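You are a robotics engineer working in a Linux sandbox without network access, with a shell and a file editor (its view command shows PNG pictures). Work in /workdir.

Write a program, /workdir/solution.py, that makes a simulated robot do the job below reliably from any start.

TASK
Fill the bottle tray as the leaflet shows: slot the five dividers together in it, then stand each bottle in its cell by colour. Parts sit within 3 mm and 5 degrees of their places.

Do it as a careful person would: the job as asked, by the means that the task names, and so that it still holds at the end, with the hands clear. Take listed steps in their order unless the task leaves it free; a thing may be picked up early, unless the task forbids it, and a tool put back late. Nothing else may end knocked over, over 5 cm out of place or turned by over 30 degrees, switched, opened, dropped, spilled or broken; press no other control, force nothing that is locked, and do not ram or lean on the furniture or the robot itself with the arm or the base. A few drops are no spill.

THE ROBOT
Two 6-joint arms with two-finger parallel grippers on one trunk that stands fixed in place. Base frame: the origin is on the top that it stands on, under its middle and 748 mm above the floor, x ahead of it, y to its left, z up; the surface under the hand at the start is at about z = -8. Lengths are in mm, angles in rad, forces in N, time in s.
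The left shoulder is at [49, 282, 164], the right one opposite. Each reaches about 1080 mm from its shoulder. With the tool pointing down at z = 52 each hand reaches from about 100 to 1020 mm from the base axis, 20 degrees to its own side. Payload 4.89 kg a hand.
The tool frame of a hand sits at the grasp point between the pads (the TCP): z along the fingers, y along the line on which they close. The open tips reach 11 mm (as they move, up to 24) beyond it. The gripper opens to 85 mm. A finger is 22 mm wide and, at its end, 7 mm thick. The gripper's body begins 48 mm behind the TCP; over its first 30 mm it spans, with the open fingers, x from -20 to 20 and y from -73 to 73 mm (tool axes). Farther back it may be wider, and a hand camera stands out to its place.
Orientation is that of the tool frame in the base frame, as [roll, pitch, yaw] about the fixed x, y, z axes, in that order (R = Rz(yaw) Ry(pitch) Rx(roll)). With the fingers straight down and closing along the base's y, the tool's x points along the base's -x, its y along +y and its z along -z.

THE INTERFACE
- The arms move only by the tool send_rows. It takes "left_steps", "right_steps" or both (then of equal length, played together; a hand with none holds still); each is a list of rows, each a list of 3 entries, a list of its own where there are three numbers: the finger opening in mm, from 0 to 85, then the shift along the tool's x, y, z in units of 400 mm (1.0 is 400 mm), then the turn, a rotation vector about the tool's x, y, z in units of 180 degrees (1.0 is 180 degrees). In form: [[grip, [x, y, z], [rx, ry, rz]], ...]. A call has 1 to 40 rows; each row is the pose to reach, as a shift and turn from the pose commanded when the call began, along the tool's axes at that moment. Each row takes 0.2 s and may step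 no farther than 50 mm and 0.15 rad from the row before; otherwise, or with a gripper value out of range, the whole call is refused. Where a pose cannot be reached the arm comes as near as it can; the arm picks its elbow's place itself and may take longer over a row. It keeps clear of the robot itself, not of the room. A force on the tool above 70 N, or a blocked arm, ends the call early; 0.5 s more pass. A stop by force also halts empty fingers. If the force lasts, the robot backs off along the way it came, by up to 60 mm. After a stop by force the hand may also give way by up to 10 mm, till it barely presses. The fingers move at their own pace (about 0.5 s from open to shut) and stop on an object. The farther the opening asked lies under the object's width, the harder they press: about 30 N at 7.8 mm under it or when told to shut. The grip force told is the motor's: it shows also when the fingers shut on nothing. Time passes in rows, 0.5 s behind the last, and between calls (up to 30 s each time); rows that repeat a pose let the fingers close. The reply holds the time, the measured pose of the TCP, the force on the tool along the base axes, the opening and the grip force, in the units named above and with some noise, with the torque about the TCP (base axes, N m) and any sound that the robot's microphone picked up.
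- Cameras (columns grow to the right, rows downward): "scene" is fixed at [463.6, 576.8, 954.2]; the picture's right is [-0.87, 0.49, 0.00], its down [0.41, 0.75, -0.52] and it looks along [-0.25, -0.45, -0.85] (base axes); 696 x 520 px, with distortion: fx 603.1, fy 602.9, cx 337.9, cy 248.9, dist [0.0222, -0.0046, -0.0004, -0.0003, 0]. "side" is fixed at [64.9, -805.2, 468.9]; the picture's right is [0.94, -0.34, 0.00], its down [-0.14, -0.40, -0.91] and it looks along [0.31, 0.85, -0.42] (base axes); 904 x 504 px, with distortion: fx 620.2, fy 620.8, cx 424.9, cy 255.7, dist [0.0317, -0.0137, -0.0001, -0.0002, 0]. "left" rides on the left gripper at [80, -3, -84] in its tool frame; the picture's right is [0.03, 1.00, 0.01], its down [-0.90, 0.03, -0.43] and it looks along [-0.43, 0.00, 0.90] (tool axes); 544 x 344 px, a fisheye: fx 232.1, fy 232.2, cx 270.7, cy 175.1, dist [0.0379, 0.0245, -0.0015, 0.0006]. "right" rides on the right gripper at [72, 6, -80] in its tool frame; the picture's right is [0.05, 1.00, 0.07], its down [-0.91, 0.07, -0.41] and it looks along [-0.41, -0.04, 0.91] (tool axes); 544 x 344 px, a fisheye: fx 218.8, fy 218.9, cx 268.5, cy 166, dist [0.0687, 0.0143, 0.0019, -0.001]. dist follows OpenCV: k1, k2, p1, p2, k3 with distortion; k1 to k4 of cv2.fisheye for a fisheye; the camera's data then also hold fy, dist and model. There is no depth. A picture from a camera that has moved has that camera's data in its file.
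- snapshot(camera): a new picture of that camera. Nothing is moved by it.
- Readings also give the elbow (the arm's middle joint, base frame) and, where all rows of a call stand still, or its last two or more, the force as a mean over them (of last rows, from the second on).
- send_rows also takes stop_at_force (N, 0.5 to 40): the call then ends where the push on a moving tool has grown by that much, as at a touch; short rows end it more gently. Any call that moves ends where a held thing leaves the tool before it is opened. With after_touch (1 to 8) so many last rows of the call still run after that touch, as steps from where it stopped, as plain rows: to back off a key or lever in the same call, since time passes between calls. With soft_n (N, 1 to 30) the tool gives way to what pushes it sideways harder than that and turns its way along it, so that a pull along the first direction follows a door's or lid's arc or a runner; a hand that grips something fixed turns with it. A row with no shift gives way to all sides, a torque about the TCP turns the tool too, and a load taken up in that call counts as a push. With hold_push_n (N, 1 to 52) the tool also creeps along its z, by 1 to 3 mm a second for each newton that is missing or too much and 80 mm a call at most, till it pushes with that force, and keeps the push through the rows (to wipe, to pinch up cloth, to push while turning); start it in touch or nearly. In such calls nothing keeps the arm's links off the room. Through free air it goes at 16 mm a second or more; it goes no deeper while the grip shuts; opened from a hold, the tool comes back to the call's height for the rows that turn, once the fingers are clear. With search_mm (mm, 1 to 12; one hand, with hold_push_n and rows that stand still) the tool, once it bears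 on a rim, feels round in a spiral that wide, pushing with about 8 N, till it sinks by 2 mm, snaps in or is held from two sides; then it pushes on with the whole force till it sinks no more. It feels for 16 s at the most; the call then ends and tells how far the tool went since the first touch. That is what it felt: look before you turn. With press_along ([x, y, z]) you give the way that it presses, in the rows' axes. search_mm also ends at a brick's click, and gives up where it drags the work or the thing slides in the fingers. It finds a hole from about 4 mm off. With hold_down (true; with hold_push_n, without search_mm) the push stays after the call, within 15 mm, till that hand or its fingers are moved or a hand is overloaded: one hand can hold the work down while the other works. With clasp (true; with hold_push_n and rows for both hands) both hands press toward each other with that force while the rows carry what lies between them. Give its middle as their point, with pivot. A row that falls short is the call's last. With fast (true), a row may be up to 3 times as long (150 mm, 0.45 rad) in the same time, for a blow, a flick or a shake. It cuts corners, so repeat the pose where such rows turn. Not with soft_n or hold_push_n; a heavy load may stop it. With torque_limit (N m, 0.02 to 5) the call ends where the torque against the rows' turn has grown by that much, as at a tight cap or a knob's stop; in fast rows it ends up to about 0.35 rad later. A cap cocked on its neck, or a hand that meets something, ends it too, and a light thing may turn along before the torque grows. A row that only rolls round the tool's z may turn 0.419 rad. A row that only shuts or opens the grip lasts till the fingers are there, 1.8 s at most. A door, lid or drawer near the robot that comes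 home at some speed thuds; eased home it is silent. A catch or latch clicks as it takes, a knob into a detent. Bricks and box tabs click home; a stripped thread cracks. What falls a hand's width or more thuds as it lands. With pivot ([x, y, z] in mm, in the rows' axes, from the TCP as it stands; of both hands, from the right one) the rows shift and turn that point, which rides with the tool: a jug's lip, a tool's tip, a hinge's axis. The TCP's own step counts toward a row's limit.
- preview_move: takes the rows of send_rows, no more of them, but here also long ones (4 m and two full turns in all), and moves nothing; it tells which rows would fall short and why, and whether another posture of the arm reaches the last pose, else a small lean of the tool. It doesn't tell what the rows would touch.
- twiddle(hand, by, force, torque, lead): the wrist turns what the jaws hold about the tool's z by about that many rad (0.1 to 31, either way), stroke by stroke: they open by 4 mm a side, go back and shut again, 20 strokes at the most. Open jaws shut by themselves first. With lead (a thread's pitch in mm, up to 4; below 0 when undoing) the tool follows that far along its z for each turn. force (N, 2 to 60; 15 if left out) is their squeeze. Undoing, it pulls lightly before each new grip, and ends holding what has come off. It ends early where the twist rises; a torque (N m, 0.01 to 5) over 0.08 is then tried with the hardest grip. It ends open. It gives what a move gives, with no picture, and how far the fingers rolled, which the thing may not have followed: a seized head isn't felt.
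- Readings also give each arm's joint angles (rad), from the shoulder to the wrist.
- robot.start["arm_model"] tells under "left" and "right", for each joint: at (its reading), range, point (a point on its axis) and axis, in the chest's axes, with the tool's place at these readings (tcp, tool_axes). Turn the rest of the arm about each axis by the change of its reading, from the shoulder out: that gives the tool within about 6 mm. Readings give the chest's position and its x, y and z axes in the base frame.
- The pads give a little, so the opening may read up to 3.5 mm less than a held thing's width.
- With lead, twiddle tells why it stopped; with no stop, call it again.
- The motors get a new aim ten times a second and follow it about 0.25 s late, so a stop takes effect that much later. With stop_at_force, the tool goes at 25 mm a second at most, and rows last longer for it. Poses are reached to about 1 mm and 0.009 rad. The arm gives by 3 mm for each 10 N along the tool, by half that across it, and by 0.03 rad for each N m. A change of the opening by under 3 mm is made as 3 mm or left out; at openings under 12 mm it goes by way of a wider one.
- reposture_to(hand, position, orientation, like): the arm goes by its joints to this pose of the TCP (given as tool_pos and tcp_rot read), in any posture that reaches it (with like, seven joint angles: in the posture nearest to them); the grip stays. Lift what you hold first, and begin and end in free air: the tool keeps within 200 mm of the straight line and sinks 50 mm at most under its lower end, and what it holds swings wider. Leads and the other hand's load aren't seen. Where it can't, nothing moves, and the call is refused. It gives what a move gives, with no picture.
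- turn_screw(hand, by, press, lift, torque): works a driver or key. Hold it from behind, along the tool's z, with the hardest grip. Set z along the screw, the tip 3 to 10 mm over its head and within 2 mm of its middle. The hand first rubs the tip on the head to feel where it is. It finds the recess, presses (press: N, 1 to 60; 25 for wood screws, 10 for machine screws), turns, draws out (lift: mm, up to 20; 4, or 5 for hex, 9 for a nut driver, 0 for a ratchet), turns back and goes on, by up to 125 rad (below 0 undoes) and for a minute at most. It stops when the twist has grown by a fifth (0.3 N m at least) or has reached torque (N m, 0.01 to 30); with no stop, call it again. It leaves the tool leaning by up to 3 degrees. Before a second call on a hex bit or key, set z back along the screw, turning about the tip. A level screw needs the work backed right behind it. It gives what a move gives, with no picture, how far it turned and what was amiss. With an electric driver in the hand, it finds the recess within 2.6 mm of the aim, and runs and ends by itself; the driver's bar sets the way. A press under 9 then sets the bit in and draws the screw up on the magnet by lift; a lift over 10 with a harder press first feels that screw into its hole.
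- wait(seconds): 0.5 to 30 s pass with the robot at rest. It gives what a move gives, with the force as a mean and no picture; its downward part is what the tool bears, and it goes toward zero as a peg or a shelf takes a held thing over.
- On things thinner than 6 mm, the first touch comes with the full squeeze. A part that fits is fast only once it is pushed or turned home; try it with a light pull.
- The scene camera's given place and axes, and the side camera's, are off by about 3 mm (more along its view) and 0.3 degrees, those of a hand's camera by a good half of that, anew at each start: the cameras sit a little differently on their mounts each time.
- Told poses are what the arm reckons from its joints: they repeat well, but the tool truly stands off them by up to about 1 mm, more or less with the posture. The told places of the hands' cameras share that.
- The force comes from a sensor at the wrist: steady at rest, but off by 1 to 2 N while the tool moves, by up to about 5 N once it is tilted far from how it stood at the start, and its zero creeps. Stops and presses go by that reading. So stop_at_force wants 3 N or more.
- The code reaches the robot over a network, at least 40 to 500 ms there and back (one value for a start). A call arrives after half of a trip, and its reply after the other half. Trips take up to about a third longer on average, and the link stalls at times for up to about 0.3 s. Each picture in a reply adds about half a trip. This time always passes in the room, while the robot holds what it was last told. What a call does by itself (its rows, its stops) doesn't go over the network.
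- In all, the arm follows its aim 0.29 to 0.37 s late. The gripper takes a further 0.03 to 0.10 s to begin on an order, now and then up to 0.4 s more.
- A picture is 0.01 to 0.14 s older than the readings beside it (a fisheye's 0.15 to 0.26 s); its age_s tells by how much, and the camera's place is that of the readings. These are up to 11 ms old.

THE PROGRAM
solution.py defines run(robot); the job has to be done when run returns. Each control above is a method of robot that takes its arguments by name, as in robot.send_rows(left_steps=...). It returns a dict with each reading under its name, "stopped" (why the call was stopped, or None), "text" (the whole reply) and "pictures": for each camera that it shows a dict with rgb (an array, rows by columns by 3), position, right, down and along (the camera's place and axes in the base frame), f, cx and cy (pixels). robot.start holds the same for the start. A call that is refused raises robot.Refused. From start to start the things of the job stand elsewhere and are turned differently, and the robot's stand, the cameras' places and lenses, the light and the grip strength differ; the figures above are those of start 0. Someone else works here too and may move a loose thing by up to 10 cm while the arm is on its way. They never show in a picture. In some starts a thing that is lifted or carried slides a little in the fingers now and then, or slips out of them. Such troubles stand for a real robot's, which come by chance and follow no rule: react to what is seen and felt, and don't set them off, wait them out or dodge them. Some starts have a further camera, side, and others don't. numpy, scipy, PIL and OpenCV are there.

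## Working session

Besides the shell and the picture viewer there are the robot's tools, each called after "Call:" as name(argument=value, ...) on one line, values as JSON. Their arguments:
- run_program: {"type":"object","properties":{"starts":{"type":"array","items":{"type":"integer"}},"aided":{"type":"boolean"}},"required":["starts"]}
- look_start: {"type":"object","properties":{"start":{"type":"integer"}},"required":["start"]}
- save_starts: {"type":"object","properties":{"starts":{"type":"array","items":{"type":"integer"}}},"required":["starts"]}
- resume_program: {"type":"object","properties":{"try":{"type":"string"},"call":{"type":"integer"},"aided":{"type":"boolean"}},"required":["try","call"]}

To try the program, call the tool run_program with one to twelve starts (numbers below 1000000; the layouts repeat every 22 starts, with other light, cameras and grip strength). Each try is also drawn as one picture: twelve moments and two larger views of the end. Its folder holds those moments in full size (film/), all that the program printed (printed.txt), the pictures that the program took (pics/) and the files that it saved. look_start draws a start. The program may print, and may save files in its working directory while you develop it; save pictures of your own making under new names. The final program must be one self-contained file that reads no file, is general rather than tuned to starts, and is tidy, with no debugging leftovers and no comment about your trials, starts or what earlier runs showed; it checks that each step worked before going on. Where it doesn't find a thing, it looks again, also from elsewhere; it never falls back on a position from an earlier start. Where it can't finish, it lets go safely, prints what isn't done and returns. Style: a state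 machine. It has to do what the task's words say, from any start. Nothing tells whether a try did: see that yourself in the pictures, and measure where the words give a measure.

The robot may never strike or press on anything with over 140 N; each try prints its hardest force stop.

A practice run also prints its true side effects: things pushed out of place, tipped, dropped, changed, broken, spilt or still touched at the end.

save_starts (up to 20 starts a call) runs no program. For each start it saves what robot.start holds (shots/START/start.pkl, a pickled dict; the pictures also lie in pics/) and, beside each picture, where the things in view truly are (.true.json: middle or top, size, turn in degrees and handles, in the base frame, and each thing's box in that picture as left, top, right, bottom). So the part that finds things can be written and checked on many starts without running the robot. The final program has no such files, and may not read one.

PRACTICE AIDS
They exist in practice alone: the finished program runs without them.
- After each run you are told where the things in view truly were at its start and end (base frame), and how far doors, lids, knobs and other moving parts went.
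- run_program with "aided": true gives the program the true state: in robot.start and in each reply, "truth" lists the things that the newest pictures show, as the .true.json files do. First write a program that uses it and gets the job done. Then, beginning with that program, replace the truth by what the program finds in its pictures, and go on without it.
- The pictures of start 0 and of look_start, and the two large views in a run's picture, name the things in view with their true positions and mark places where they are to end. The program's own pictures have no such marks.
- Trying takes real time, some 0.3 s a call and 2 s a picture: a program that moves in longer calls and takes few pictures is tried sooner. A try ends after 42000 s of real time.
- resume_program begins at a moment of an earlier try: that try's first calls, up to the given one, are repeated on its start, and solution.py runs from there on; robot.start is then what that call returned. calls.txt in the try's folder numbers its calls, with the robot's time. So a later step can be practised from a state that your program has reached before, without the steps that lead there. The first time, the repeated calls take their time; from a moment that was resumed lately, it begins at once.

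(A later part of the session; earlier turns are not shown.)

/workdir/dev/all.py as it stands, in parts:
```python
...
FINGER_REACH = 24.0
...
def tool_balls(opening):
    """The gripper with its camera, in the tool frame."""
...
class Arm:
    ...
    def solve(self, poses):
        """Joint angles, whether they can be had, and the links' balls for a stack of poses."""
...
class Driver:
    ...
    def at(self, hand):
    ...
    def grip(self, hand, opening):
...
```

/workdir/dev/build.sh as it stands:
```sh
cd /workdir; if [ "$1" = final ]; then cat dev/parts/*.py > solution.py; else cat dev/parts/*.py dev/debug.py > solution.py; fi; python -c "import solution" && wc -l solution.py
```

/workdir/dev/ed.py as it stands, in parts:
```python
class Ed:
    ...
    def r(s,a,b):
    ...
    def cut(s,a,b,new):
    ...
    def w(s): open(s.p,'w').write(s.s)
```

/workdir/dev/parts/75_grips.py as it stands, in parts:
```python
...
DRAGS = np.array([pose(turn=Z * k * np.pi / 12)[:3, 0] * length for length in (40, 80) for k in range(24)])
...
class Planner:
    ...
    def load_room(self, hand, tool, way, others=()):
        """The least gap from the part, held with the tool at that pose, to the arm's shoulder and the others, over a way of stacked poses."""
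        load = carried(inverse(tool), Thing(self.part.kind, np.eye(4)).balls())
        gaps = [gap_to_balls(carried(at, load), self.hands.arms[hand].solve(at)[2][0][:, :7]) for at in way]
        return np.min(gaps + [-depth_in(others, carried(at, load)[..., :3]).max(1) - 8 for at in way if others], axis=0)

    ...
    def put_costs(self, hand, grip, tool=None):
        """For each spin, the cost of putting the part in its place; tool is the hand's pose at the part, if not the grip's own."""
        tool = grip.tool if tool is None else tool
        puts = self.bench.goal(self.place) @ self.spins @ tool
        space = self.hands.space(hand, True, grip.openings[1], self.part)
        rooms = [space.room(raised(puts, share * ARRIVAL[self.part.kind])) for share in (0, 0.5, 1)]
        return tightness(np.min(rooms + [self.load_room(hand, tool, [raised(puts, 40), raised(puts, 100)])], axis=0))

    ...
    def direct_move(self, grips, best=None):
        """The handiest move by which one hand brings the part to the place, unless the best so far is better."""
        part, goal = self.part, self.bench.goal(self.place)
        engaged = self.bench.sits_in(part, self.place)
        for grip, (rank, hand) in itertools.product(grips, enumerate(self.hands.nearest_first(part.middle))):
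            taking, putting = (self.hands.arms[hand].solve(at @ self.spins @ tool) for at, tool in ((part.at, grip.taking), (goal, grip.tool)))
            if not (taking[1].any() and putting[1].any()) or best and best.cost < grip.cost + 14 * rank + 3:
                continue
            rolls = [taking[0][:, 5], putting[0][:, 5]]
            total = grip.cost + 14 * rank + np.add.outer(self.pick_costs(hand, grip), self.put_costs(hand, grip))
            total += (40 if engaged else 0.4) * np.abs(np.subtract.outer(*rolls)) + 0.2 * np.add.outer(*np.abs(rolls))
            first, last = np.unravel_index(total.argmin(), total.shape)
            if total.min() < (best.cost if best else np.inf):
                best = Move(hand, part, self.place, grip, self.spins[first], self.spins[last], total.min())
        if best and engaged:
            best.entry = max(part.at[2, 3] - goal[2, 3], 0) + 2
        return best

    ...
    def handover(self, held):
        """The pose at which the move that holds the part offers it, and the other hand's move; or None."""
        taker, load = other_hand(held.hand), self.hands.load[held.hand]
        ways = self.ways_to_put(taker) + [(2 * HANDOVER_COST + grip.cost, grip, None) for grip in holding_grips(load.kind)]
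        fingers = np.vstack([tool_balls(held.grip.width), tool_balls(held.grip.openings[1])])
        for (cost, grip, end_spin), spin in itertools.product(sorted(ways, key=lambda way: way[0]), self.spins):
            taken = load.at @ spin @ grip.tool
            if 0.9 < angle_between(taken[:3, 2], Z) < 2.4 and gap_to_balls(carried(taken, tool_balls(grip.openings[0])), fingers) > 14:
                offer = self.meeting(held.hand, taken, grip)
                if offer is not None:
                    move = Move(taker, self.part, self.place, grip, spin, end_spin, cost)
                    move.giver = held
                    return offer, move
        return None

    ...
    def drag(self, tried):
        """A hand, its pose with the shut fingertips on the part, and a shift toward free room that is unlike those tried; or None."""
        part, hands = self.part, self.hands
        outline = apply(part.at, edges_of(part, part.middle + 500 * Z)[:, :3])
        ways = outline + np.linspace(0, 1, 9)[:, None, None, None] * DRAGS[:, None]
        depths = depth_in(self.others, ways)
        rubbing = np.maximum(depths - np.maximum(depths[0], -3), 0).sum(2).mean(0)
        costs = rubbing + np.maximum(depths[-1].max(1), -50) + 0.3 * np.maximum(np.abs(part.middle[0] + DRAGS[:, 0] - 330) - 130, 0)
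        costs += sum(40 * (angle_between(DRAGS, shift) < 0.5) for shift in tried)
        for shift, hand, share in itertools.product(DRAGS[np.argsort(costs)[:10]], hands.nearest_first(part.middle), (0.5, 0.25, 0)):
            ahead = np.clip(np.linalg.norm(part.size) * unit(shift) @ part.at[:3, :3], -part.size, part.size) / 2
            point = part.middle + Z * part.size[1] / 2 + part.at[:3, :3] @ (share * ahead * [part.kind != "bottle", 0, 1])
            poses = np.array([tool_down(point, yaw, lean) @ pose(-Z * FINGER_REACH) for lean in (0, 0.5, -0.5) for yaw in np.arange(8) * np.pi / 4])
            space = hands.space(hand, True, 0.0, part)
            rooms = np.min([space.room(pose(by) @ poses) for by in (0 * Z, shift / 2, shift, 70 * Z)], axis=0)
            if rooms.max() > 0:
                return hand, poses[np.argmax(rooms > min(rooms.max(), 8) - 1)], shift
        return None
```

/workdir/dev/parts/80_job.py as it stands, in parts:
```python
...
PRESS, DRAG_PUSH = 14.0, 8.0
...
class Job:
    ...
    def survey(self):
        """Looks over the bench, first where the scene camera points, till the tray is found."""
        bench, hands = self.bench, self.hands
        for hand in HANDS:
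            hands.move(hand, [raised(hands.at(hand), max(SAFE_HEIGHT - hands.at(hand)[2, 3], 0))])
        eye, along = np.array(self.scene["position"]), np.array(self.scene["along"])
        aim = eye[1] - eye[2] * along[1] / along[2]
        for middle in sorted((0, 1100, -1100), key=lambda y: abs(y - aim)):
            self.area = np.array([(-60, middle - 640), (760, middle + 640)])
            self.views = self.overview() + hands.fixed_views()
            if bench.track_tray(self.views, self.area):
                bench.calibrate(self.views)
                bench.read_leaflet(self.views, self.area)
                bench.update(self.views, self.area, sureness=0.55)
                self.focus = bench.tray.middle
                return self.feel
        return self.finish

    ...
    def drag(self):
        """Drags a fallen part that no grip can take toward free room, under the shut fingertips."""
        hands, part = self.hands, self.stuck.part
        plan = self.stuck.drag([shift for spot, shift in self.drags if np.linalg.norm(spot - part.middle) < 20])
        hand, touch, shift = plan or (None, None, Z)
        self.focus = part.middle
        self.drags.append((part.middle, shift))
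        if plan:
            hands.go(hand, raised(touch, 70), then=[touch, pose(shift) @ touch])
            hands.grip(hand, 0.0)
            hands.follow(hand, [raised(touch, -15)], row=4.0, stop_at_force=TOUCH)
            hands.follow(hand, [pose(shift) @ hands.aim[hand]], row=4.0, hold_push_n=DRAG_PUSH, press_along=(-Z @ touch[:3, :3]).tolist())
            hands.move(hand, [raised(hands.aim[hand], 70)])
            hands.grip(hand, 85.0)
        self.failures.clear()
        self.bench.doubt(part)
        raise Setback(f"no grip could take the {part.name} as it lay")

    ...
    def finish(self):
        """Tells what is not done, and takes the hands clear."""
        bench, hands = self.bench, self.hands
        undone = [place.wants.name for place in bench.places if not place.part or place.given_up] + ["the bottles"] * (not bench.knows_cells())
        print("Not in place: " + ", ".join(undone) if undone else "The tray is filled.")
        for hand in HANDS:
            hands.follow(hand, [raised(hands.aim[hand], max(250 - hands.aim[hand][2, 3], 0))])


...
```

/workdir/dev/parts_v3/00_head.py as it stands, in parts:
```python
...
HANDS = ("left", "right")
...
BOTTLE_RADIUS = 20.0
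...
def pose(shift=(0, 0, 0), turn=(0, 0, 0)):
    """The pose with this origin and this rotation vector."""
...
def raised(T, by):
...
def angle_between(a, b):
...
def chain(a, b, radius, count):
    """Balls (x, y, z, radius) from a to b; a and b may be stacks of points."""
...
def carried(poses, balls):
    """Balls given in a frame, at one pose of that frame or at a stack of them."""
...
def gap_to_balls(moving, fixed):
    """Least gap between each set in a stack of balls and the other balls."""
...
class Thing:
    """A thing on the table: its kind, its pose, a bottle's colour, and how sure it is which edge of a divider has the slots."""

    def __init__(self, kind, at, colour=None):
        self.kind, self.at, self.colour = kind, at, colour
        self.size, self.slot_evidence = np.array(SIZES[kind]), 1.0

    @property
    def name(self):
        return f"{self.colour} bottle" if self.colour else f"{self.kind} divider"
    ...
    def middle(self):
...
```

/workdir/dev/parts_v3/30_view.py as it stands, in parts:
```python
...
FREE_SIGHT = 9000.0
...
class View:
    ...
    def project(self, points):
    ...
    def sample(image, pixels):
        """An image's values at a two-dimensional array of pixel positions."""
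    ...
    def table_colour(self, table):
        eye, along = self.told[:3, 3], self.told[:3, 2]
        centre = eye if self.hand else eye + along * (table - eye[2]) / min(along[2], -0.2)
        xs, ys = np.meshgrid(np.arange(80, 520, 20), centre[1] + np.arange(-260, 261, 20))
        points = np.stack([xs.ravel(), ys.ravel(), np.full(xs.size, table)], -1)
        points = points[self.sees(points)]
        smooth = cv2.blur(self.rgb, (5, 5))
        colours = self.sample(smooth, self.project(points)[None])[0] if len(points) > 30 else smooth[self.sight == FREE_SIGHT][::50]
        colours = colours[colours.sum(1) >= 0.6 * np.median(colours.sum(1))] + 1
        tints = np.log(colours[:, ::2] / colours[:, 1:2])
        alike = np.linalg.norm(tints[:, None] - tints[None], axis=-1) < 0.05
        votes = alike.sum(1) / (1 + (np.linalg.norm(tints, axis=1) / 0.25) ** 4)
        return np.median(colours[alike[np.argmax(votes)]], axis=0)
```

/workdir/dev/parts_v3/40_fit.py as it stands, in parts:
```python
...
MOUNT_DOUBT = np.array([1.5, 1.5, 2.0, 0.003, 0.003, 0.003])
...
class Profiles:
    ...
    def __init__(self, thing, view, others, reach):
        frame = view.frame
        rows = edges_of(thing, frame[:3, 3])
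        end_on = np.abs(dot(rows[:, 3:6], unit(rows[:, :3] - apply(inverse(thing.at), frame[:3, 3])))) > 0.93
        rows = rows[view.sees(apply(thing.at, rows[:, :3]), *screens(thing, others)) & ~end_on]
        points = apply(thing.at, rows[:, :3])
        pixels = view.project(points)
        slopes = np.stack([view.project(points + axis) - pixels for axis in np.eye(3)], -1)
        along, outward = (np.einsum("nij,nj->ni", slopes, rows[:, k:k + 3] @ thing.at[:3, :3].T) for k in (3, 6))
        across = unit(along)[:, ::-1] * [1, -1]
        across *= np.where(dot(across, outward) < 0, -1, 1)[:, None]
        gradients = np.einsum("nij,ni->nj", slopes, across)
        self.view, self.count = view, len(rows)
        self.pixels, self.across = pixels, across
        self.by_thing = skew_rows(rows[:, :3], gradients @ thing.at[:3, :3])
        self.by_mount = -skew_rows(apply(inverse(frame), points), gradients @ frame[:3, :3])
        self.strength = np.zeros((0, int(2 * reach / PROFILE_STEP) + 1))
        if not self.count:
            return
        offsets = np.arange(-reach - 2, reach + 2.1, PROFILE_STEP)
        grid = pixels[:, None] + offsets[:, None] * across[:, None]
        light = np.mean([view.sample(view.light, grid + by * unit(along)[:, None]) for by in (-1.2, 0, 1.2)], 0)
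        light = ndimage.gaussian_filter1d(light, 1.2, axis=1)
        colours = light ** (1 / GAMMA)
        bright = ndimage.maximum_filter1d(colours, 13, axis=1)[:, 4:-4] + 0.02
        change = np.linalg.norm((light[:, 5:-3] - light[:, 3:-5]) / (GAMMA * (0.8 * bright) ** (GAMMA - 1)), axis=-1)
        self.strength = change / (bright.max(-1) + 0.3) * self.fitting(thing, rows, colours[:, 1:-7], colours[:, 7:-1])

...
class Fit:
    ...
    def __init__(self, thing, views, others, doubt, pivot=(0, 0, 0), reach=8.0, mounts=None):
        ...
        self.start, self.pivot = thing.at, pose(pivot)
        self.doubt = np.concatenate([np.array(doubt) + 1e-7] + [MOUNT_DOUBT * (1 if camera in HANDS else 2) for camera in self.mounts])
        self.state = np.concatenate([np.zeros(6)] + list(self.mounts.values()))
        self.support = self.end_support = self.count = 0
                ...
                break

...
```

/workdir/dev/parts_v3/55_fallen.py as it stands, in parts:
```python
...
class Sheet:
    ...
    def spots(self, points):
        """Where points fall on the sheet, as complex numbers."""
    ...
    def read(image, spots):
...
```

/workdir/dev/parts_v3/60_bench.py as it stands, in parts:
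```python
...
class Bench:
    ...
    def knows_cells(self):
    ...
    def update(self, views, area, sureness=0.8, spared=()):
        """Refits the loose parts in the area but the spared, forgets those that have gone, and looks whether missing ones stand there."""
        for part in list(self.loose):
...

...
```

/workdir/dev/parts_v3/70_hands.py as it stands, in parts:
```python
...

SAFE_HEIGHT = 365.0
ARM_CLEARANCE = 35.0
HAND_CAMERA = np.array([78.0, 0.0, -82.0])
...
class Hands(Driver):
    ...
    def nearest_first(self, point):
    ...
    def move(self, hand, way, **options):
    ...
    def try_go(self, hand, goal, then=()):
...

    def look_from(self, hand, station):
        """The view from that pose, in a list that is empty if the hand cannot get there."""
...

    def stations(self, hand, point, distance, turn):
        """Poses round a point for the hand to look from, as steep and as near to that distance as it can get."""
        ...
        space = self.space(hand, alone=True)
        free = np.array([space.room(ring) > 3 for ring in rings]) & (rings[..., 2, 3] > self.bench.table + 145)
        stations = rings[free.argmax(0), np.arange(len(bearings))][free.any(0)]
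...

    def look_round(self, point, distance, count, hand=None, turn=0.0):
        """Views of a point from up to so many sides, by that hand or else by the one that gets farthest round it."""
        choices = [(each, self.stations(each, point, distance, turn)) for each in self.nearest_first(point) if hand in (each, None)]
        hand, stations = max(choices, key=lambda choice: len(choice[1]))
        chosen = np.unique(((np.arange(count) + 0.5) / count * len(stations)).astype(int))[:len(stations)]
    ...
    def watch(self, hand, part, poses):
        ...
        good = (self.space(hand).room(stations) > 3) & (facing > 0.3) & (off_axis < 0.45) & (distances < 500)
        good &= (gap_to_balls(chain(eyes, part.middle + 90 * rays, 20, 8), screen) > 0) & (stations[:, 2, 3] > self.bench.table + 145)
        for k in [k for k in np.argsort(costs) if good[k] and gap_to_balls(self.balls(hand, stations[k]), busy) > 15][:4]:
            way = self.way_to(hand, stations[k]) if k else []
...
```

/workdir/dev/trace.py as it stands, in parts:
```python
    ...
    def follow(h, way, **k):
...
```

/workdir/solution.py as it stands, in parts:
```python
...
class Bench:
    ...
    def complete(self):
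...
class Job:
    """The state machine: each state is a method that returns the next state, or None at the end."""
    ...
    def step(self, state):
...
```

```bash
cd /workdir; cat dev/parts/50_find.py dev/parts/55_fallen.py; cat dev/ed.py; awk 'length>130{print FILENAME": "FNR": "length}' dev/parts/*.py
```

```text
# ---------------------------------------------------------------------------- finding things

class Level:
    """What the views agree on in a level plane: which way edges run, and the colours there."""

    STEP = 2.0

    def __init__(self, views, area, height):
        (x0, y0), (x1, y1) = area
        xs, ys = np.meshgrid(np.arange(x0, x1, self.STEP), np.arange(y0, y1, self.STEP))
        self.points = np.stack([xs, ys, np.full(xs.shape, height)], -1)
        edges, rgb, card, total = 0, 0, 0, 0.05
        for view in views:
            pixels = view.project(self.points)
            rays = self.points - view.frame[:3, 3]
            distance = np.linalg.norm(rays, axis=-1)
            shown = cv2.erode(view.shows(self.points, pixels).astype(np.uint8), np.ones((3, 3), np.uint8))
            detail = np.minimum(self.STEP * view.lens["f"] / distance, 1.5) * np.maximum(-rays[..., 2] / distance, 0)
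            weight = (shown * detail).astype(np.float32)
            image = cv2.GaussianBlur(view.sample(view.rgb, pixels), (0, 0), 0.6)
            slope = (cv2.Scharr(image, -1, 1, 0) + 1j * cv2.Scharr(image, -1, 0, 1)) / 32
            doubled = (slope ** 2).sum(-1) / (image.max(-1) + 0.3) ** 2
            edges = edges + weight * doubled / (np.abs(doubled) + 0.03 ** 2)
            rgb = rgb + weight[..., None] * image
            card = card + weight * likeness(image, "card")
            total = total + weight
        self.edges, self.rgb, self.card = edges / total, rgb / total[..., None], card / total

    def offsets(self, reach):
        """A template's offsets from its middle, as complex numbers."""
        steps = np.arange(-int(reach / self.STEP) - 1, int(reach / self.STEP) + 2) * self.STEP
        return steps + 1j * steps[:, None]

    @staticmethod
    def match(image, kernel):
        return cv2.filter2D(np.ascontiguousarray(image), -1, kernel, borderType=cv2.BORDER_CONSTANT)

    def edge_match(self, weights, normals):
        """How well edges with these normals show under the template, at every spot."""
        kernel = weights * normals ** 2 / np.maximum(weights, 0).sum()
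        return self.match(self.edges.real, kernel.real) + self.match(self.edges.imag, kernel.imag)

    def caps(self):
        at = self.offsets(CAP_RADIUS + 4)
        return self.edge_match(np.exp(-0.5 * ((np.abs(at) - CAP_RADIUS) / 1.2) ** 2), at / (np.abs(at) + 1e-9))

    def tray_rims(self, yaw):
        heading = np.exp(1j * yaw)
        at = self.offsets(np.hypot(*TRAY_HALF) + 4) / heading
        beyond = np.stack([np.abs(at.real), np.abs(at.imag)], -1) - (TRAY_HALF + TRAY_INNER) / 2
        off, ends = np.abs(beyond.max(-1)), beyond[..., 0] > beyond[..., 1]
        rim = self.edge_match(np.exp(-0.5 * ((off - 4.5) / 1.5) ** 2) * (1 + ends), heading * np.where(ends, 1, 1j))
        return rim * self.match(self.card, (off < 3) / (off < 3).sum())

    def lines(self, yaw, length, of_card=True):
        """Straight edges that are this long and no longer."""
        heading = np.exp(1j * yaw)
        at = self.offsets(length / 2 + 22) / heading
        strip = np.exp(-0.5 * (at.imag / 2.0) ** 2)
        within, past = strip * (np.abs(at.real) < length / 2), strip * (np.abs(np.abs(at.real) - length / 2 - 12) < 9)
        score = self.edge_match(within - past, heading * 1j)
        return score * self.match(self.card, within / within.sum()) if of_card else score

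    def peaks(self, score_at, yaws, least, apart, most):
        """The best spots over all these yaws, best first: each one's pose and colour."""
        best, turns = np.zeros((2,) + self.card.shape, np.float32)
        for yaw in yaws:
            score = score_at(yaw)
            turns[score > best] = yaw
            best = np.maximum(best, score)
        spots = np.argwhere((best == ndimage.maximum_filter(best, int(apart / self.STEP) | 1)) & (best > least))
        spots = sorted(map(tuple, spots), key=lambda spot: -best[spot])[:most]
        rgb = cv2.blur(self.rgb, (5, 5))
        return [(pose(self.points[spot], Z * turns[spot]), colour_of(rgb[spot])) for spot in spots]


HALF_TURN = np.radians(np.arange(0, 180, 3))


def find_tray(views, area, table, contents):
    """The tray's pose, or None; contents(pose) gives the things that may then hide its edges."""
    level = Level(views, area, table + TRAY_HEIGHT)
    for at, _ in level.peaks(level.tray_rims, HALF_TURN, 0.05, 30, 6):
        tray = Thing("tray", raised(at, -TRAY_HEIGHT))
        if Fit(tray, views, contents(tray.at), (2, 2, 3, 0, 0, 0.02), reach=6).holds(0.6, 60):
            return tray.at
    return None


def find_standing(kind, views, area, table):
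    """Likely upright bottles on the table or dividers in their rack, the likeliest first."""
    size = SIZES[kind]
    level = Level(views, area, table + size[2] + (0 if kind == "bottle" else RACK_FLOOR))
    if kind == "bottle":
        spots = level.peaks(lambda _: level.caps(), [0], 0.3, 40, 18)
    else:
        spots = level.peaks(lambda yaw: level.lines(yaw, size[0]), HALF_TURN, 0.2, 30, 14)
    return [Thing(kind, raised(at, -size[2]), colour if kind == "bottle" else None) for at, colour in spots]


def find_leaflet(views, area, table, others):
    level = Level(views, area, table + LEAFLET_FOOT)
    yaws = np.radians(np.arange(-120, -59, 2))
    for at, _ in level.peaks(lambda yaw: level.lines(yaw, SIZES["leaflet"][0], False), yaws, 0.1, 40, 14):
        leaflet = Thing("leaflet", at @ pose(turn=-X * LEAFLET_LEAN))
        if Fit(leaflet, views, others, (12, 2, 2, 0.01, 0, 0.015), reach=14).holds(0.7, 60):
            return leaflet
    return None


def read_leaflet(leaflet, views, others):
    """The cells' colours in the leaflet's view from above, back row first; None unless all are clear."""
    dots = apply(leaflet.at, LEAFLET_DOTS)
    votes = np.zeros((len(dots), len(COLOURS)))
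    for view in views:
        rays = view.frame[:3, 3] - dots
        clearness = view.sees(dots, *screens(leaflet, others)) * np.maximum(-rays @ leaflet.at[:3, 1], 0) / dot(rays, rays)
        for k, rgb in enumerate(view.sample(cv2.blur(view.rgb, (3, 3)), view.project(dots)[None])[0]):
            votes[k, COLOURS.index(colour_of(rgb))] += clearness[k] ** 2
    colours = [COLOURS[k] for k in votes.argmax(1)]
    return colours if votes.max(1).all() and sorted(colours) == sorted(2 * COLOURS) else None


# ---------------------------------------------------------------------------- finding what has fallen

FALLEN_DOUBT = {"bottle": (2, 2, 3, 0.04, 0.04, 0), "short": (2.5, 2, 2.5, 0.05, 0.03, 0.03), "long": (3, 2, 2, 0.06, 0.015, 0.015)}
BOTTLE_PROFILE = [(19, 0), (20, 32), (20, 65), (12, 81), (12, 104)]


class Sheet:
    """A view as it falls on the table's plane, a pixel to the mm: where edges run, and where a colour shows."""

    def __init__(self, view, area, table, colour):
        self.eye, self.table, self.corner = view.frame[:3, 3], table, area[0] - 120
        xs, ys = np.meshgrid(*(np.arange(low, high + 120) for low, high in zip(self.corner, area[1])))
        points = np.stack([xs, ys, np.full(xs.shape, table)], -1)
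        pixels = view.project(points)
        self.shown = cv2.erode(view.shows(points, pixels).astype(np.float32), np.ones((7, 7)), borderValue=0)
        self.image = cv2.GaussianBlur(view.sample(view.rgb, pixels), (0, 0), 0.8)
        slope = (cv2.Scharr(self.image, -1, 1, 0) + 1j * cv2.Scharr(self.image, -1, 0, 1)) / 32
        doubled = ndimage.gaussian_filter((slope ** 2).sum(-1) / (self.image.max(-1) + 0.3) ** 2, 1.0)
        self.edges = self.shown * doubled / (np.abs(doubled) + 1e-9) * np.tanh(np.sqrt(np.abs(doubled)) / 0.04)
        self.unlike = self.shown * (1 - cv2.blur(likeness(self.image, colour), (5, 5)))

    def spots(self, points):
        """Where points fall on the sheet, as complex numbers."""
        rays = points - self.eye
        flat = self.eye[:2] - self.corner + rays[..., :2] * (self.table - self.eye[2]) / np.minimum(rays[..., 2:], -1)
        return flat[..., 0] + 1j * flat[..., 1]

    @staticmethod
    def read(image, spots):
        return image[tuple(np.clip(part + 0.5, 0, size - 1).astype(int) for part, size in zip((spots.imag, spots.real), image.shape))]

    def straight_edges(self):
        """The rays to both ends of the longest straight edges that have the colour beside them."""
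        found = [cv2.createLineSegmentDetector().detect(np.clip(self.image @ mix, 0, 255).astype(np.uint8))[0]
                 for mix in (np.array([50, 50, 50]), np.array([300, 0, -250]))]
        ends = np.vstack([np.zeros((0, 2, 2))] + [lines.reshape(-1, 2, 2) for lines in found if lines is not None]) @ [1, 1j]
        middles, spans = ends.mean(1), ends[:, 1] - ends[:, 0]
        beside = [self.read(self.shown - self.unlike, middles + side * 4j * spans / np.abs(spans)) for side in (-1, 1)]
        lengths = np.abs(spans) * (np.maximum(*beside) > 0.5)
        ends = ends[np.argsort(-lengths)[:min(90, (lengths > 28).sum())]]
        return unit(np.stack([ends.real + self.corner[0], ends.imag + self.corner[1], 0 * ends.real + self.table], -1) - self.eye)

    def edge_scores(self, starts, ends, count):
        """How well an edge shows between these points, on average over so many samples."""
        starts, ends = self.spots(starts), self.spots(ends)
        samples = starts[..., None] + (ends - starts)[..., None] * (np.arange(count) + 0.5) / count
        return -(self.read(self.edges, samples).mean(-1) * np.exp(-2j * np.angle(ends - starts))).real


def depth_in(things, points):
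    """How deep points lie in any of the things; outside them, it is below 0."""
    balls = np.concatenate([points, 0 * points[..., :1]], -1)[..., None, :]
    gaps = [gap_to_box(balls, box) for thing in things if thing.kind != "bottle" for box in thing.boxes()]
    return -np.min(gaps + [gap_to_balls(balls, thing.balls()) for thing in things if thing.kind == "bottle"], axis=0)


def edges_in_space(sheets, area, table, others):
    """Straight edges that two views agree on and that belong to no known thing: their two ends, the clearest first."""
    found = [np.zeros((0, 2, 3))]
    for (a, rays_a), (b, rays_b) in itertools.combinations([(sheet.eye, sheet.straight_edges()) for sheet in sheets], 2):
        normal_a, normal_b = (unit(np.cross(rays[:, 0], rays[:, 1])) for rays in (rays_a, rays_b))
        i, j = np.nonzero(np.abs(normal_a @ normal_b.T) < 0.985)
        from_a, from_b = (eye + rays * ((normals @ (other - eye))[:, None] / (dot(rays, normals[:, None]) + 1e-9))[..., None]
                          for eye, other, rays, normals in ((a, b, rays_a[i], normal_b[j]), (b, a, rays_b[j], normal_a[i])))
        apart = np.minimum(*(np.linalg.norm(from_a - ends, axis=-1).sum(1) for ends in (from_b, from_b[:, ::-1])))
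        within = ((from_a > [*area[0], table - 4]) & (from_a < [*area[1], table + 135])).all(axis=(1, 2))
        found.append(from_a[within & (apart < 0.45 * np.linalg.norm(from_a[:, 0] - from_a[:, 1], axis=1))])
    ends = np.vstack(found)
    ends = ends[np.median(depth_in(others, chain(ends[:, 0], ends[:, 1], 0, 5)[..., :3]), axis=1) < -3]
    scores = np.mean([sheet.edge_scores(ends[:, 0], ends[:, 1], 8) for sheet in sheets], axis=0)
    order = np.argsort(-scores * np.linalg.norm(ends[:, 0] - ends[:, 1], axis=1) ** 0.3)
    return ends[distinct(order, ends.mean(1), 6, 60)]


def distinct(order, features, apart, most):
    """The first so many indices in the order whose features lie that far apart."""
    kept = []
    for k in order:
        if len(kept) < most and (np.linalg.norm(features[kept] - features[k], axis=-1) > apart).all():
            kept.append(k)
    return kept


def stacked(middles, turns):
    poses = np.tile(np.eye(4), (len(middles), 1, 1))
    poses[:, :3, :3], poses[:, :3, 3] = turns, middles
    return poses


def divider_guesses(size, edges):
    """Poses of a divider's middle that have one of its sides along one of the edges."""
    guesses = [np.zeros((0, 4, 4))]
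    for (a, b), (side, other) in itertools.product(edges, ((0, 2), (2, 0))):
        along, spare = unit(b - a), size[side] - np.linalg.norm(b - a)
        across = Rotation.from_rotvec(np.radians(np.arange(0, 360, 8))[:, None] * along).apply(unit(np.cross(along, Z)))
        x, z = np.broadcast_arrays(*((across, along) if side else (along, across)))
        for shift in (-spare / 2, spare / 2) if spare > -8 else ():
            guesses.append(stacked((a + b) / 2 + shift * along + across * size[other] / 2, np.stack([x, np.cross(z, x), z], -1)))
    return np.vstack(guesses)


def bottle_guesses(sheets, area, table, chance):
    """Poses of a bottle's middle, lying on the table or anyhow above it, with its shoulder on its colour."""
    count = 400000
    lying = np.arange(count) % 3 > 0
    shoulders = np.column_stack([chance.uniform(*area, (count, 2)), table + BOTTLE_RADIUS + ~lying * chance.uniform(0, 100, count)])
    kept = np.flatnonzero(np.mean([sheet.read(sheet.unlike + 0.4 * (1 - sheet.shown), sheet.spots(shoulders)) for sheet in sheets], 0) < 0.3)
    kept = np.resize(kept, 60000 * bool(len(kept)))
    angles = np.column_stack([chance.uniform(0, 2 * np.pi, len(kept)), np.arccos(~lying[kept] * chance.uniform(-1, 1, len(kept)))])
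    turns = Rotation.from_euler("ZY", angles).as_matrix() if len(kept) else np.zeros((0, 3, 3))
    return stacked(shoulders[kept] - 14 * turns[..., 2], turns)


def rough_scores(part, poses, sheets):
    """How well the part's outline and colour show, for each of these poses of its middle."""
    half = part.size[::2] / 2
    if part.kind == "bottle":
        outline = np.array(BOTTLE_PROFILE + [(-x, z) for x, z in BOTTLE_PROFILE[::-1]]) - [0, half[1]]
        inside = np.array([(0, 8), (-11, 60), (11, 60), (0, 76), (0, 95)]) - [0, half[1]]
    else:
        outline = half * [(-1, -1), (1, -1), (1, 1), (-1, 1)]
        inside = np.sign(outline) * (half - 9)
    weights = np.linalg.norm(outline - np.roll(outline, -1, 0), axis=1) ** 0.5
    middles, ups = poses[:, None, :3, 3], poses[:, None, :3, 2]
    total = 0
    for sheet in sheets:
        sides = unit(np.cross(ups, middles - sheet.eye)) if part.kind == "bottle" else poses[:, None, :3, 0]
        corners, inner = (middles + flat[:, :1] * sides + flat[:, 1:] * ups for flat in (outline, inside))
        total = total + sheet.edge_scores(corners, np.roll(corners, -1, 1), 24 // len(outline)) @ weights / weights.sum()
        total = total - 0.6 * sheet.read(sheet.unlike, sheet.spots(inner)).mean(1)
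    return total / len(sheets)


def clearest(views, area, table):
    """The five views that show the area in most detail."""
    points = np.array([(x, y, table) for x, y in itertools.product(*np.linspace(*area, 6).T)])
    detail = lambda view: np.mean(view.shows(points) * view.lens["f"] / np.linalg.norm(points - view.frame[:3, 3], axis=1))
    return sorted(views, key=lambda view: -detail(view) * (1 if view.hand else 0.7))[:5]


def slot_evidence(part, views, others):
    """How much more a divider's slots show where they should than they do by its opposite edge."""
    length, thickness, height = part.size
    depths, evidence = np.arange(5, SLOT_DEPTH - 3, 3), 0.0
    own, opposite = (height - depths, depths) if part.kind == "long" else (depths, height - depths)
    for view, slot, (sign, heights) in itertools.product(views, SLOTS[part.kind], ((1, own), (-1, opposite))):
        eye = apply(inverse(part.at), view.frame[:3, 3]) - (slot, 0, heights.mean())
        points = apply(part.at, [[(slot + x, np.sign(eye[1]) * thickness / 2, z) for x in range(-9, 10)] for z in heights])
        seen = view.sees(points.reshape(-1, 3), *screens(part, others)).reshape(len(heights), -1).all(1)
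        if seen.sum() > 2 and abs(unit(eye)[1]) > 0.25:
            pixels = view.project(points[seen])
            colours = view.sample(view.rgb, pixels).mean(0)
            ridge = dot(colours[6:-6] - colours[:-12], colours[6:-6] - colours[12:]).max()
            contrast = np.sqrt(max(ridge, 0)) / (np.linalg.norm(colours.mean(0)) + 0.1)
            detail = min(np.linalg.norm(pixels[0, 0] - pixels[0, -1]) / 18, 1)
            evidence += sign * seen.mean() * detail * np.clip(contrast / 0.1 - 1, -1, 1)
    return evidence


def find_fallen(part, views, area, table, others):
    """Fits of the part in whatever way it may lie in the area, the best first."""
    chance = np.random.default_rng(0)
    views = clearest(views, area, table)
    sheets = [Sheet(view, area, table, part.colour or "card") for view in views]
    centre = Z * part.size[2] / 2
    if part.kind == "bottle":
        poses, core = bottle_guesses(sheets, area, table, chance), np.outer([-34, -12, 12, 40], Z)
    else:
        poses = divider_guesses(part.size, edges_in_space(sheets, area, table, others))
        core = part.size * list(itertools.product((-0.45, -0.15, 0.15, 0.45), [0], (-0.42, 0, 0.42)))

    def ranked(poses, most):
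        """The best of the poses that are clear of the table and of the known things."""
        points = carried(poses, np.pad(core, ((0, 0), (0, 1))))[..., :3]
        sunk = np.maximum(depth_in(others, points), table - points[..., 2] - 4) + 12 * (part.kind == "bottle")
        clear = ((sunk > -1.5).mean(1) < 0.4) & (sunk.max(1) < 5)
        poses, points = poses[clear], points[clear]
        order = np.argsort(-rough_scores(part, poses, sheets))[:600]
        marks = points[:, [0, -1]] if part.kind == "bottle" else np.stack([points.min(1), points.max(1)], 1)
        return poses[distinct(order, marks.reshape(-1, 6), 10, most)]

    poses = ranked(poses, 40)
    for scale in np.geomspace(5, 0.8, 9) if len(poses) else ():
        steps = scale * chance.normal(size=(40, 6)) * (np.arange(40) > 0)[:, None]
        turns = steps[:, 3:] * 1.5 / [part.size[2], part.size.max(), part.size.max()]
        trials = poses[:, None] @ stacked(0.7 * steps[:, :3], Rotation.from_rotvec(turns).as_matrix())
        scores = rough_scores(part, trials.reshape(-1, 4, 4), sheets).reshape(len(poses), -1)
        poses = trials[np.arange(len(poses)), scores.argmax(1)]
    pivots = [centre] + [Z * 36] * (part.kind == "bottle")
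    turns = [np.eye(4)] + [pose(pivot, X * np.pi) @ pose(-pivot) for pivot in pivots]
    guesses = [Thing(part.kind, at @ pose(-centre) @ turn, part.colour) for at in ranked(poses, 6) for turn in turns]
    guesses += [guess for guess in find_standing(part.kind, views, area, table)
                if guess.colour == part.colour and len(ranked(guess.at[None] @ pose(centre), 1))][:3]
    fits = [Fit(guess, views, others, FALLEN_DOUBT[part.kind], centre, reach=7) for guess in guesses]
    return sorted((fit for fit in fits if len(ranked(fit.thing.at[None] @ pose(centre), 1))), key=lambda fit: -fit.merit)
class Ed:
    def __init__(s,p): s.p='/workdir/dev/'+p; s.s=open(s.p).read()
    def r(s,a,b):
        assert s.s.count(a)==1,(s.p,s.s.count(a),a); s.s=s.s.replace(a,b); return s
    def cut(s,a,b,new):
        i=s.s.index(a); j=s.s.index(b,i+1) if b else len(s.s); s.s=s.s[:i]+new+s.s[j:]; return s
    def w(s): open(s.p,'w').write(s.s)
dev/parts/00_head.py: 147: 131
dev/parts/30_view.py: 147: 132
dev/parts/40_fit.py: 199: 135
dev/parts/55_fallen.py: 5: 132
dev/parts/55_fallen.py: 32: 134
dev/parts/55_fallen.py: 108: 132
dev/parts/55_fallen.py: 109: 141
dev/parts/55_fallen.py: 111: 131
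dev/parts/60_bench.py: 194: 138
dev/parts/70_hands.py: 129: 132
dev/parts/70_hands.py: 148: 134
dev/parts/75_grips.py: 149: 142
dev/parts/75_grips.py: 167: 131
dev/parts/75_grips.py: 191: 143
dev/parts/75_grips.py: 228: 135
dev/parts/75_grips.py: 258: 134
dev/parts/75_grips.py: 264: 132
dev/parts/75_grips.py: 266: 133
dev/parts/75_grips.py: 269: 148
dev/parts/80_job.py: 212: 138
dev/parts/80_job.py: 479: 143
```

```bash
cd /workdir/dev; cp -r parts parts_v4; cat > e6.py <<'EOF'
from ed import Ed
Ed('parts/00_head.py').r('''    """A thing on the table: its kind, its pose, a bottle's colour, and how sure it is which edge of a divider has the slots."""''',
 '''    """A thing on the table: its kind, its pose, a bottle's colour, and how sure a divider's slotted edge is."""''').w()
Ed('parts/30_view.py').r('''        colours = self.sample(smooth, self.project(points)[None])[0] if len(points) > 30 else smooth[self.sight == FREE_SIGHT][::50]
''','''        if len(points) > 30:
            colours = self.sample(smooth, self.project(points)[None])[0]
        else:
            colours = smooth[self.sight == FREE_SIGHT][::50]
''').w()
Ed('parts/40_fit.py').r('''        self.pixels, self.across = pixels, across
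''','').r('''        self.doubt = np.concatenate([np.array(doubt) + 1e-7] + [MOUNT_DOUBT * (1 if camera in HANDS else 2) for camera in self.mounts])
''','''        mount_doubts = [MOUNT_DOUBT * (1 if camera in HANDS else 2) for camera in self.mounts]
        self.doubt = np.concatenate([np.array(doubt) + 1e-7] + mount_doubts)
''').w()
Ed('parts/55_fallen.py').r('''"short": (2.5, 2, 2.5, 0.05, 0.03, 0.03), "long"''','''"short": (2.5, 2, 2.5, 0.05, 0.03, 0.03),
                "long"''').r('''        return image[tuple(np.clip(part + 0.5, 0, size - 1).astype(int) for part, size in zip((spots.imag, spots.real), image.shape))]
''','''        axes = zip((spots.imag, spots.real), image.shape)
        return image[tuple(np.clip(along + 0.5, 0, size - 1).astype(int) for along, size in axes)]
''').cut('''    shoulders = np.column_stack([chance''','''    turns = Rotation.from_euler("ZY"''','''    spots = chance.uniform(*area, (count, 2))
    shoulders = np.column_stack([spots, table + BOTTLE_RADIUS + ~lying * chance.uniform(0, 100, count)])
    unlike = [sheet.read(sheet.unlike + 0.4 * (1 - sheet.shown), sheet.spots(shoulders)) for sheet in sheets]
    kept = np.flatnonzero(np.mean(unlike, axis=0) < 0.3)
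    kept = np.resize(kept, 60000 * bool(len(kept)))
    bearings = chance.uniform(0, 2 * np.pi, len(kept))
    angles = np.column_stack([bearings, np.arccos(~lying[kept] * chance.uniform(-1, 1, len(kept)))])
''').r('''    length, thickness, height = part.size
    depths''','''    _, thickness, height = part.size
    depths''').w()
Ed('parts/60_bench.py').r('''"""Refits the loose parts in the area but the spared, forgets those that have gone, and looks whether missing ones stand there."""''',
 '''"""Refits the area's loose parts but the spared, forgets those that have gone, and adds missing ones that stand there."""''').w()
Ed('parts/70_hands.py').r('''        choices = [(each, self.stations(each, point, distance, turn)) for each in self.nearest_first(point) if hand in (each, None)]
''','''        candidates = [hand] if hand else self.nearest_first(point)
        choices = [(each, self.stations(each, point, distance, turn)) for each in candidates]
''').r('''        good &= (gap_to_balls(chain(eyes, part.middle + 90 * rays, 20, 8), screen) > 0) & (stations[:, 2, 3] > self.bench.table + 145)
''','''        good &= gap_to_balls(chain(eyes, part.middle + 90 * rays, 20, 8), screen) > 0
        good &= stations[:, 2, 3] > self.bench.table + LOWEST_STATION
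''').r('''(rings[..., 2, 3] > self.bench.table + 145)''','''(rings[..., 2, 3] > self.bench.table + LOWEST_STATION)''').r('''SAFE_HEIGHT = 365.0
''','''SAFE_HEIGHT, LOWEST_STATION = 365.0, 145.0
RESTING_HEADING = 0.2
''').r('''    def look_from(self, hand, station):''','''    def draw_up(self):
        """Takes both hands high up, and swings a shoulder that stands forward back from the things before it."""
        for hand in HANDS:
            self.move(hand, [raised(self.at(hand), max(SAFE_HEIGHT - self.at(hand)[2, 3], 0))])
        for hand, arm in self.arms.items():
            heading = arm.solve(self.aim[hand][None])[0][0, 0]
            if abs(heading) < 0.9 * RESTING_HEADING:
                swing = pose(arm.base, Z * arm.side * (RESTING_HEADING - heading)) @ pose(-arm.base)
                self.try_go(hand, swing @ self.aim[hand])

    def look_from(self, hand, station):''').w()
Ed('parts/75_grips.py').r('''"""The least gap from the part, held with the tool at that pose, to the arm's shoulder and the others, over a way of stacked poses."""''',
 '''"""The least gap from the part, held with the tool at that pose, to the shoulder and the others along a way."""''').r(
 '''"""For each spin, the cost of putting the part in its place; tool is the hand's pose at the part, if not the grip's own."""''',
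 '''"""For each spin, the cost of putting the part in its place; tool is the hand's pose at the part, if not the grip's."""''').r(
 '''            taking, putting = (self.hands.arms[hand].solve(at @ self.spins @ tool) for at, tool in ((part.at, grip.taking), (goal, grip.tool)))
''','''            arm = self.hands.arms[hand]
            taking, putting = arm.solve(part.at @ self.spins @ grip.taking), arm.solve(goal @ self.spins @ grip.tool)
''').r('''            if 0.9 < angle_between(taken[:3, 2], Z) < 2.4 and gap_to_balls(carried(taken, tool_balls(grip.openings[0])), fingers) > 14:
''','''            crosswise = 0.9 < angle_between(taken[:3, 2], Z) < 2.4
            if crosswise and gap_to_balls(carried(taken, tool_balls(grip.openings[0])), fingers) > 14:
''').r('''"""A hand, its pose with the shut fingertips on the part, and a shift toward free room that is unlike those tried; or None."""''',
 '''"""A hand, its pose with the shut fingertips on the part, and a shift toward free room unlike those tried; or None."""''').r(
 '''        costs = rubbing + np.maximum(depths[-1].max(1), -50) + 0.3 * np.maximum(np.abs(part.middle[0] + DRAGS[:, 0] - 330) - 130, 0)
''','''        remoteness = np.maximum(np.abs(part.middle[0] + DRAGS[:, 0] - 330) - 130, 0)
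        costs = rubbing + np.maximum(depths[-1].max(1), -50) + 0.3 * remoteness
''').r('''        for shift, hand, share in itertools.product(DRAGS[np.argsort(costs)[:10]], hands.nearest_first(part.middle), (0.5, 0.25, 0)):
''','''        shifts = DRAGS[np.argsort(costs)[:10]]
        for shift, hand, share in itertools.product(shifts, hands.nearest_first(part.middle), (0.5, 0.25, 0)):
''').r('''@ pose(-Z * FINGER_REACH) for lean in (0, 0.5, -0.5) for yaw''','''@ pose(-Z * FINGER_REACH)
                              for lean in (0, 0.5, -0.5) for yaw''').w()
Ed('parts/80_job.py').r('''        for hand in HANDS:
            hands.move(hand, [raised(hands.at(hand), max(SAFE_HEIGHT - hands.at(hand)[2, 3], 0))])
        eye''','''        hands.draw_up()
        eye''').r('''            hands.follow(hand, [pose(shift) @ hands.aim[hand]], row=4.0, hold_push_n=DRAG_PUSH, press_along=(-Z @ touch[:3, :3]).tolist())
''','''            downward = (-Z @ touch[:3, :3]).tolist()
            hands.follow(hand, [pose(shift) @ hands.aim[hand]], row=4.0, hold_push_n=DRAG_PUSH, press_along=downward)
''').r('''        undone = [place.wants.name for place in bench.places if not place.part or place.given_up] + ["the bottles"] * (not bench.knows_cells())
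''','''        undone = [place.wants.name for place in bench.places if not place.part or place.given_up]
        if not bench.knows_cells():
            undone.append("the bottles")
''').w()
EOF
python e6.py; awk 'length>130{print FILENAME": "FNR": "length}' parts/*.py; cat trace.py; cat t_446.py; python -m pyflakes --version
```

```text
parts/00_head.py: 147: 131


np.set_printoptions(precision=2, suppress=True, linewidth=200)
def run(robot):
    job = Job(robot); H = job.hands; f = H.follow; n = [0]
    def follow(h, way, **k):
        s = f(h, way, **k); n[0] += 1
        if n[0] > 2:
            rep = robot.snapshot(camera='scene')
            print(H.reading['time_s'], h, H.reading['right_joint angles'][:3], H.reading['right_wrist_force'], s, [l for l in H.reading['text'].split('\n') if 'sound' in l.lower() or 'heard' in l.lower()], [(t['centre'], t['tilt']) for t in rep['truth'] if t['name'].startswith('silver')])
        if n[0] > 6: raise Setback('enough')
        return s
    H.follow = follow
    job.step(job.survey)
from dry import *
def trace(st,show=True):
    j=Dry(st); H=j.hands; f=H.follow; lo={h:9 for h in HANDS}; n=[0]
    def follow(h,way,**k):
        if len(way):
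            J=H.arms[h].solve(np.array(way))[0]; lo[h]=min(lo[h],J[:,0].min())
            if show: print(h,way[-1][:3,3],len(way),'heading',J[:,0].min().round(2),J[:,0].max().round(2))
        return f(h,way,**k)
    H.follow=follow
    for hand in HANDS: H.move(hand, [raised(H.at(hand), max(SAFE_HEIGHT - H.at(hand)[2, 3], 0))])
    h0=dict(lo)
    if hasattr(H,'spare_bases'): H.spare_bases(True)
    j.area=np.array([(-60,-640),(760,640)]); V=j.overview(); return len(V),[round(float(lo[h]-min(h0[h],0.1)),2) for h in HANDS]
if __name__=='__main__': print(trace(446))
python3.13: No module named pyflakes
```

```bash
cd /workdir/dev; sed -n 145,149p parts/00_head.py; python - <<'EOF'
from ed import Ed
Ed('parts/00_head.py').r('''half + axis * (wall - half)) for axis in (X, Y)''','''half + axis * (wall - half))
                   for axis in (X, Y)''').w()
EOF
cat > trace.py <<'EOF'


def run(robot):
    job = Job(robot)
    print(job.step(job.survey).__name__, job.bench.complete())
    rep = robot.snapshot(camera='scene')
    print([(t['name'], t['centre'], t['tilt']) for t in rep['truth'] if t['name'].startswith('silver')])
EOF
cat parts/*.py trace.py > ../solution.py; cd ..; python -c "import solution"
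```

```text
        if self.kind == "tray":
            wall = (TRAY_HALF[0] - TRAY_INNER[0]) / 2
            own = [(Z * half[2] + side * axis * (half - wall), half + axis * (wall - half)) for axis in (X, Y) for side in (-1, 1)]
        elif self.kind == "rack":
            own = [((x, 0, half[2]), np.array([8.0, 86.0, half[2]])) for x in (-28, 28)]
```

Call:
run_program(starts=[446], aided=true)

```text
start 446: the program ran to its end; ended at 46 s after 33 calls; force stops 0; side effects: none; picture: runs/036_start446/film.png
truly, at the start (base frame, mm): bottle tray middle [299.0, 44.0, 23.0], turned -87.0 degrees; long divider middle [283.0, 299.0, 35.0], turned -35.0 degrees; short divider middle [324.0, 358.0, 43.0], turned 145.0 degrees; short divider middle [303.0, 329.0, 43.0], turned 145.0 degrees; short divider middle [262.0, 269.0, 43.0], turned 145.0 degrees; short divider middle [242.0, 240.0, 43.0], turned 145.0 degrees; floor polish bottle middle [362.0, -138.0, 52.0], turned 8.0 degrees; floor polish bottle middle [216.0, -152.0, 52.0], turned 123.0 degrees; lemon oil bottle middle [437.0, -62.0, 52.0], turned -51.0 degrees; lemon oil bottle middle [292.0, -122.0, 52.0], turned -18.0 degrees; pine wash bottle middle [256.0, -288.0, 52.0], turned -147.0 degrees; pine wash bottle middle [294.0, -187.0, 52.0], turned 101.0 degrees; rinse aid bottle middle [363.0, -239.0, 52.0], turned 175.0 degrees; rinse aid bottle middle [109.0, -177.0, 52.0], turned 73.0 degrees; silver dip bottle middle [130.0, -308.0, 52.0], turned 107.0 degrees; silver dip bottle middle [337.0, -427.0, 52.0], turned 123.0 degrees
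truly, at the end (base frame, mm): bottle tray middle [299.0, 44.0, 23.0], turned -87.0 degrees; long divider middle [283.0, 299.0, 35.0], turned -35.0 degrees; short divider middle [324.0, 358.0, 43.0], turned 145.0 degrees; short divider middle [303.0, 329.0, 43.0], turned 145.0 degrees; short divider middle [262.0, 269.0, 43.0], turned 145.0 degrees; short divider middle [242.0, 240.0, 43.0], turned 145.0 degrees; floor polish bottle middle [362.0, -138.0, 52.0], turned 8.0 degrees; floor polish bottle middle [216.0, -152.0, 52.0], turned 123.0 degrees; lemon oil bottle middle [437.0, -62.0, 52.0], turned -51.0 degrees; lemon oil bottle middle [292.0, -122.0, 52.0], turned -18.0 degrees; pine wash bottle middle [256.0, -288.0, 52.0], turned -147.0 degrees; pine wash bottle middle [294.0, -187.0, 52.0], turned 101.0 degrees; rinse aid bottle middle [363.0, -239.0, 52.0], turned 175.0 degrees; rinse aid bottle middle [109.0, -177.0, 52.0], turned 73.0 degrees; silver dip bottle middle [130.0, -308.0, 52.0], turned 107.0 degrees; silver dip bottle middle [337.0, -427.0, 52.0], turned 123.0 degrees
feel True
[('silver dip bottle', [130.0, -308.0, 52.0], 0), ('silver dip bottle', [337.0, -427.0, 52.0], 0)]
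```

```bash
cd /workdir; sh dev/build.sh final; tail -4 solution.py; grep -n "truth\|open(\|pickle\|imwrite\|np.load" solution.py; md5sum solution.py
```

```text
2377 solution.py


def run(robot):
    Job(robot).run()
007afa52c08f1fc8f926d30266d2ca06  solution.py
```

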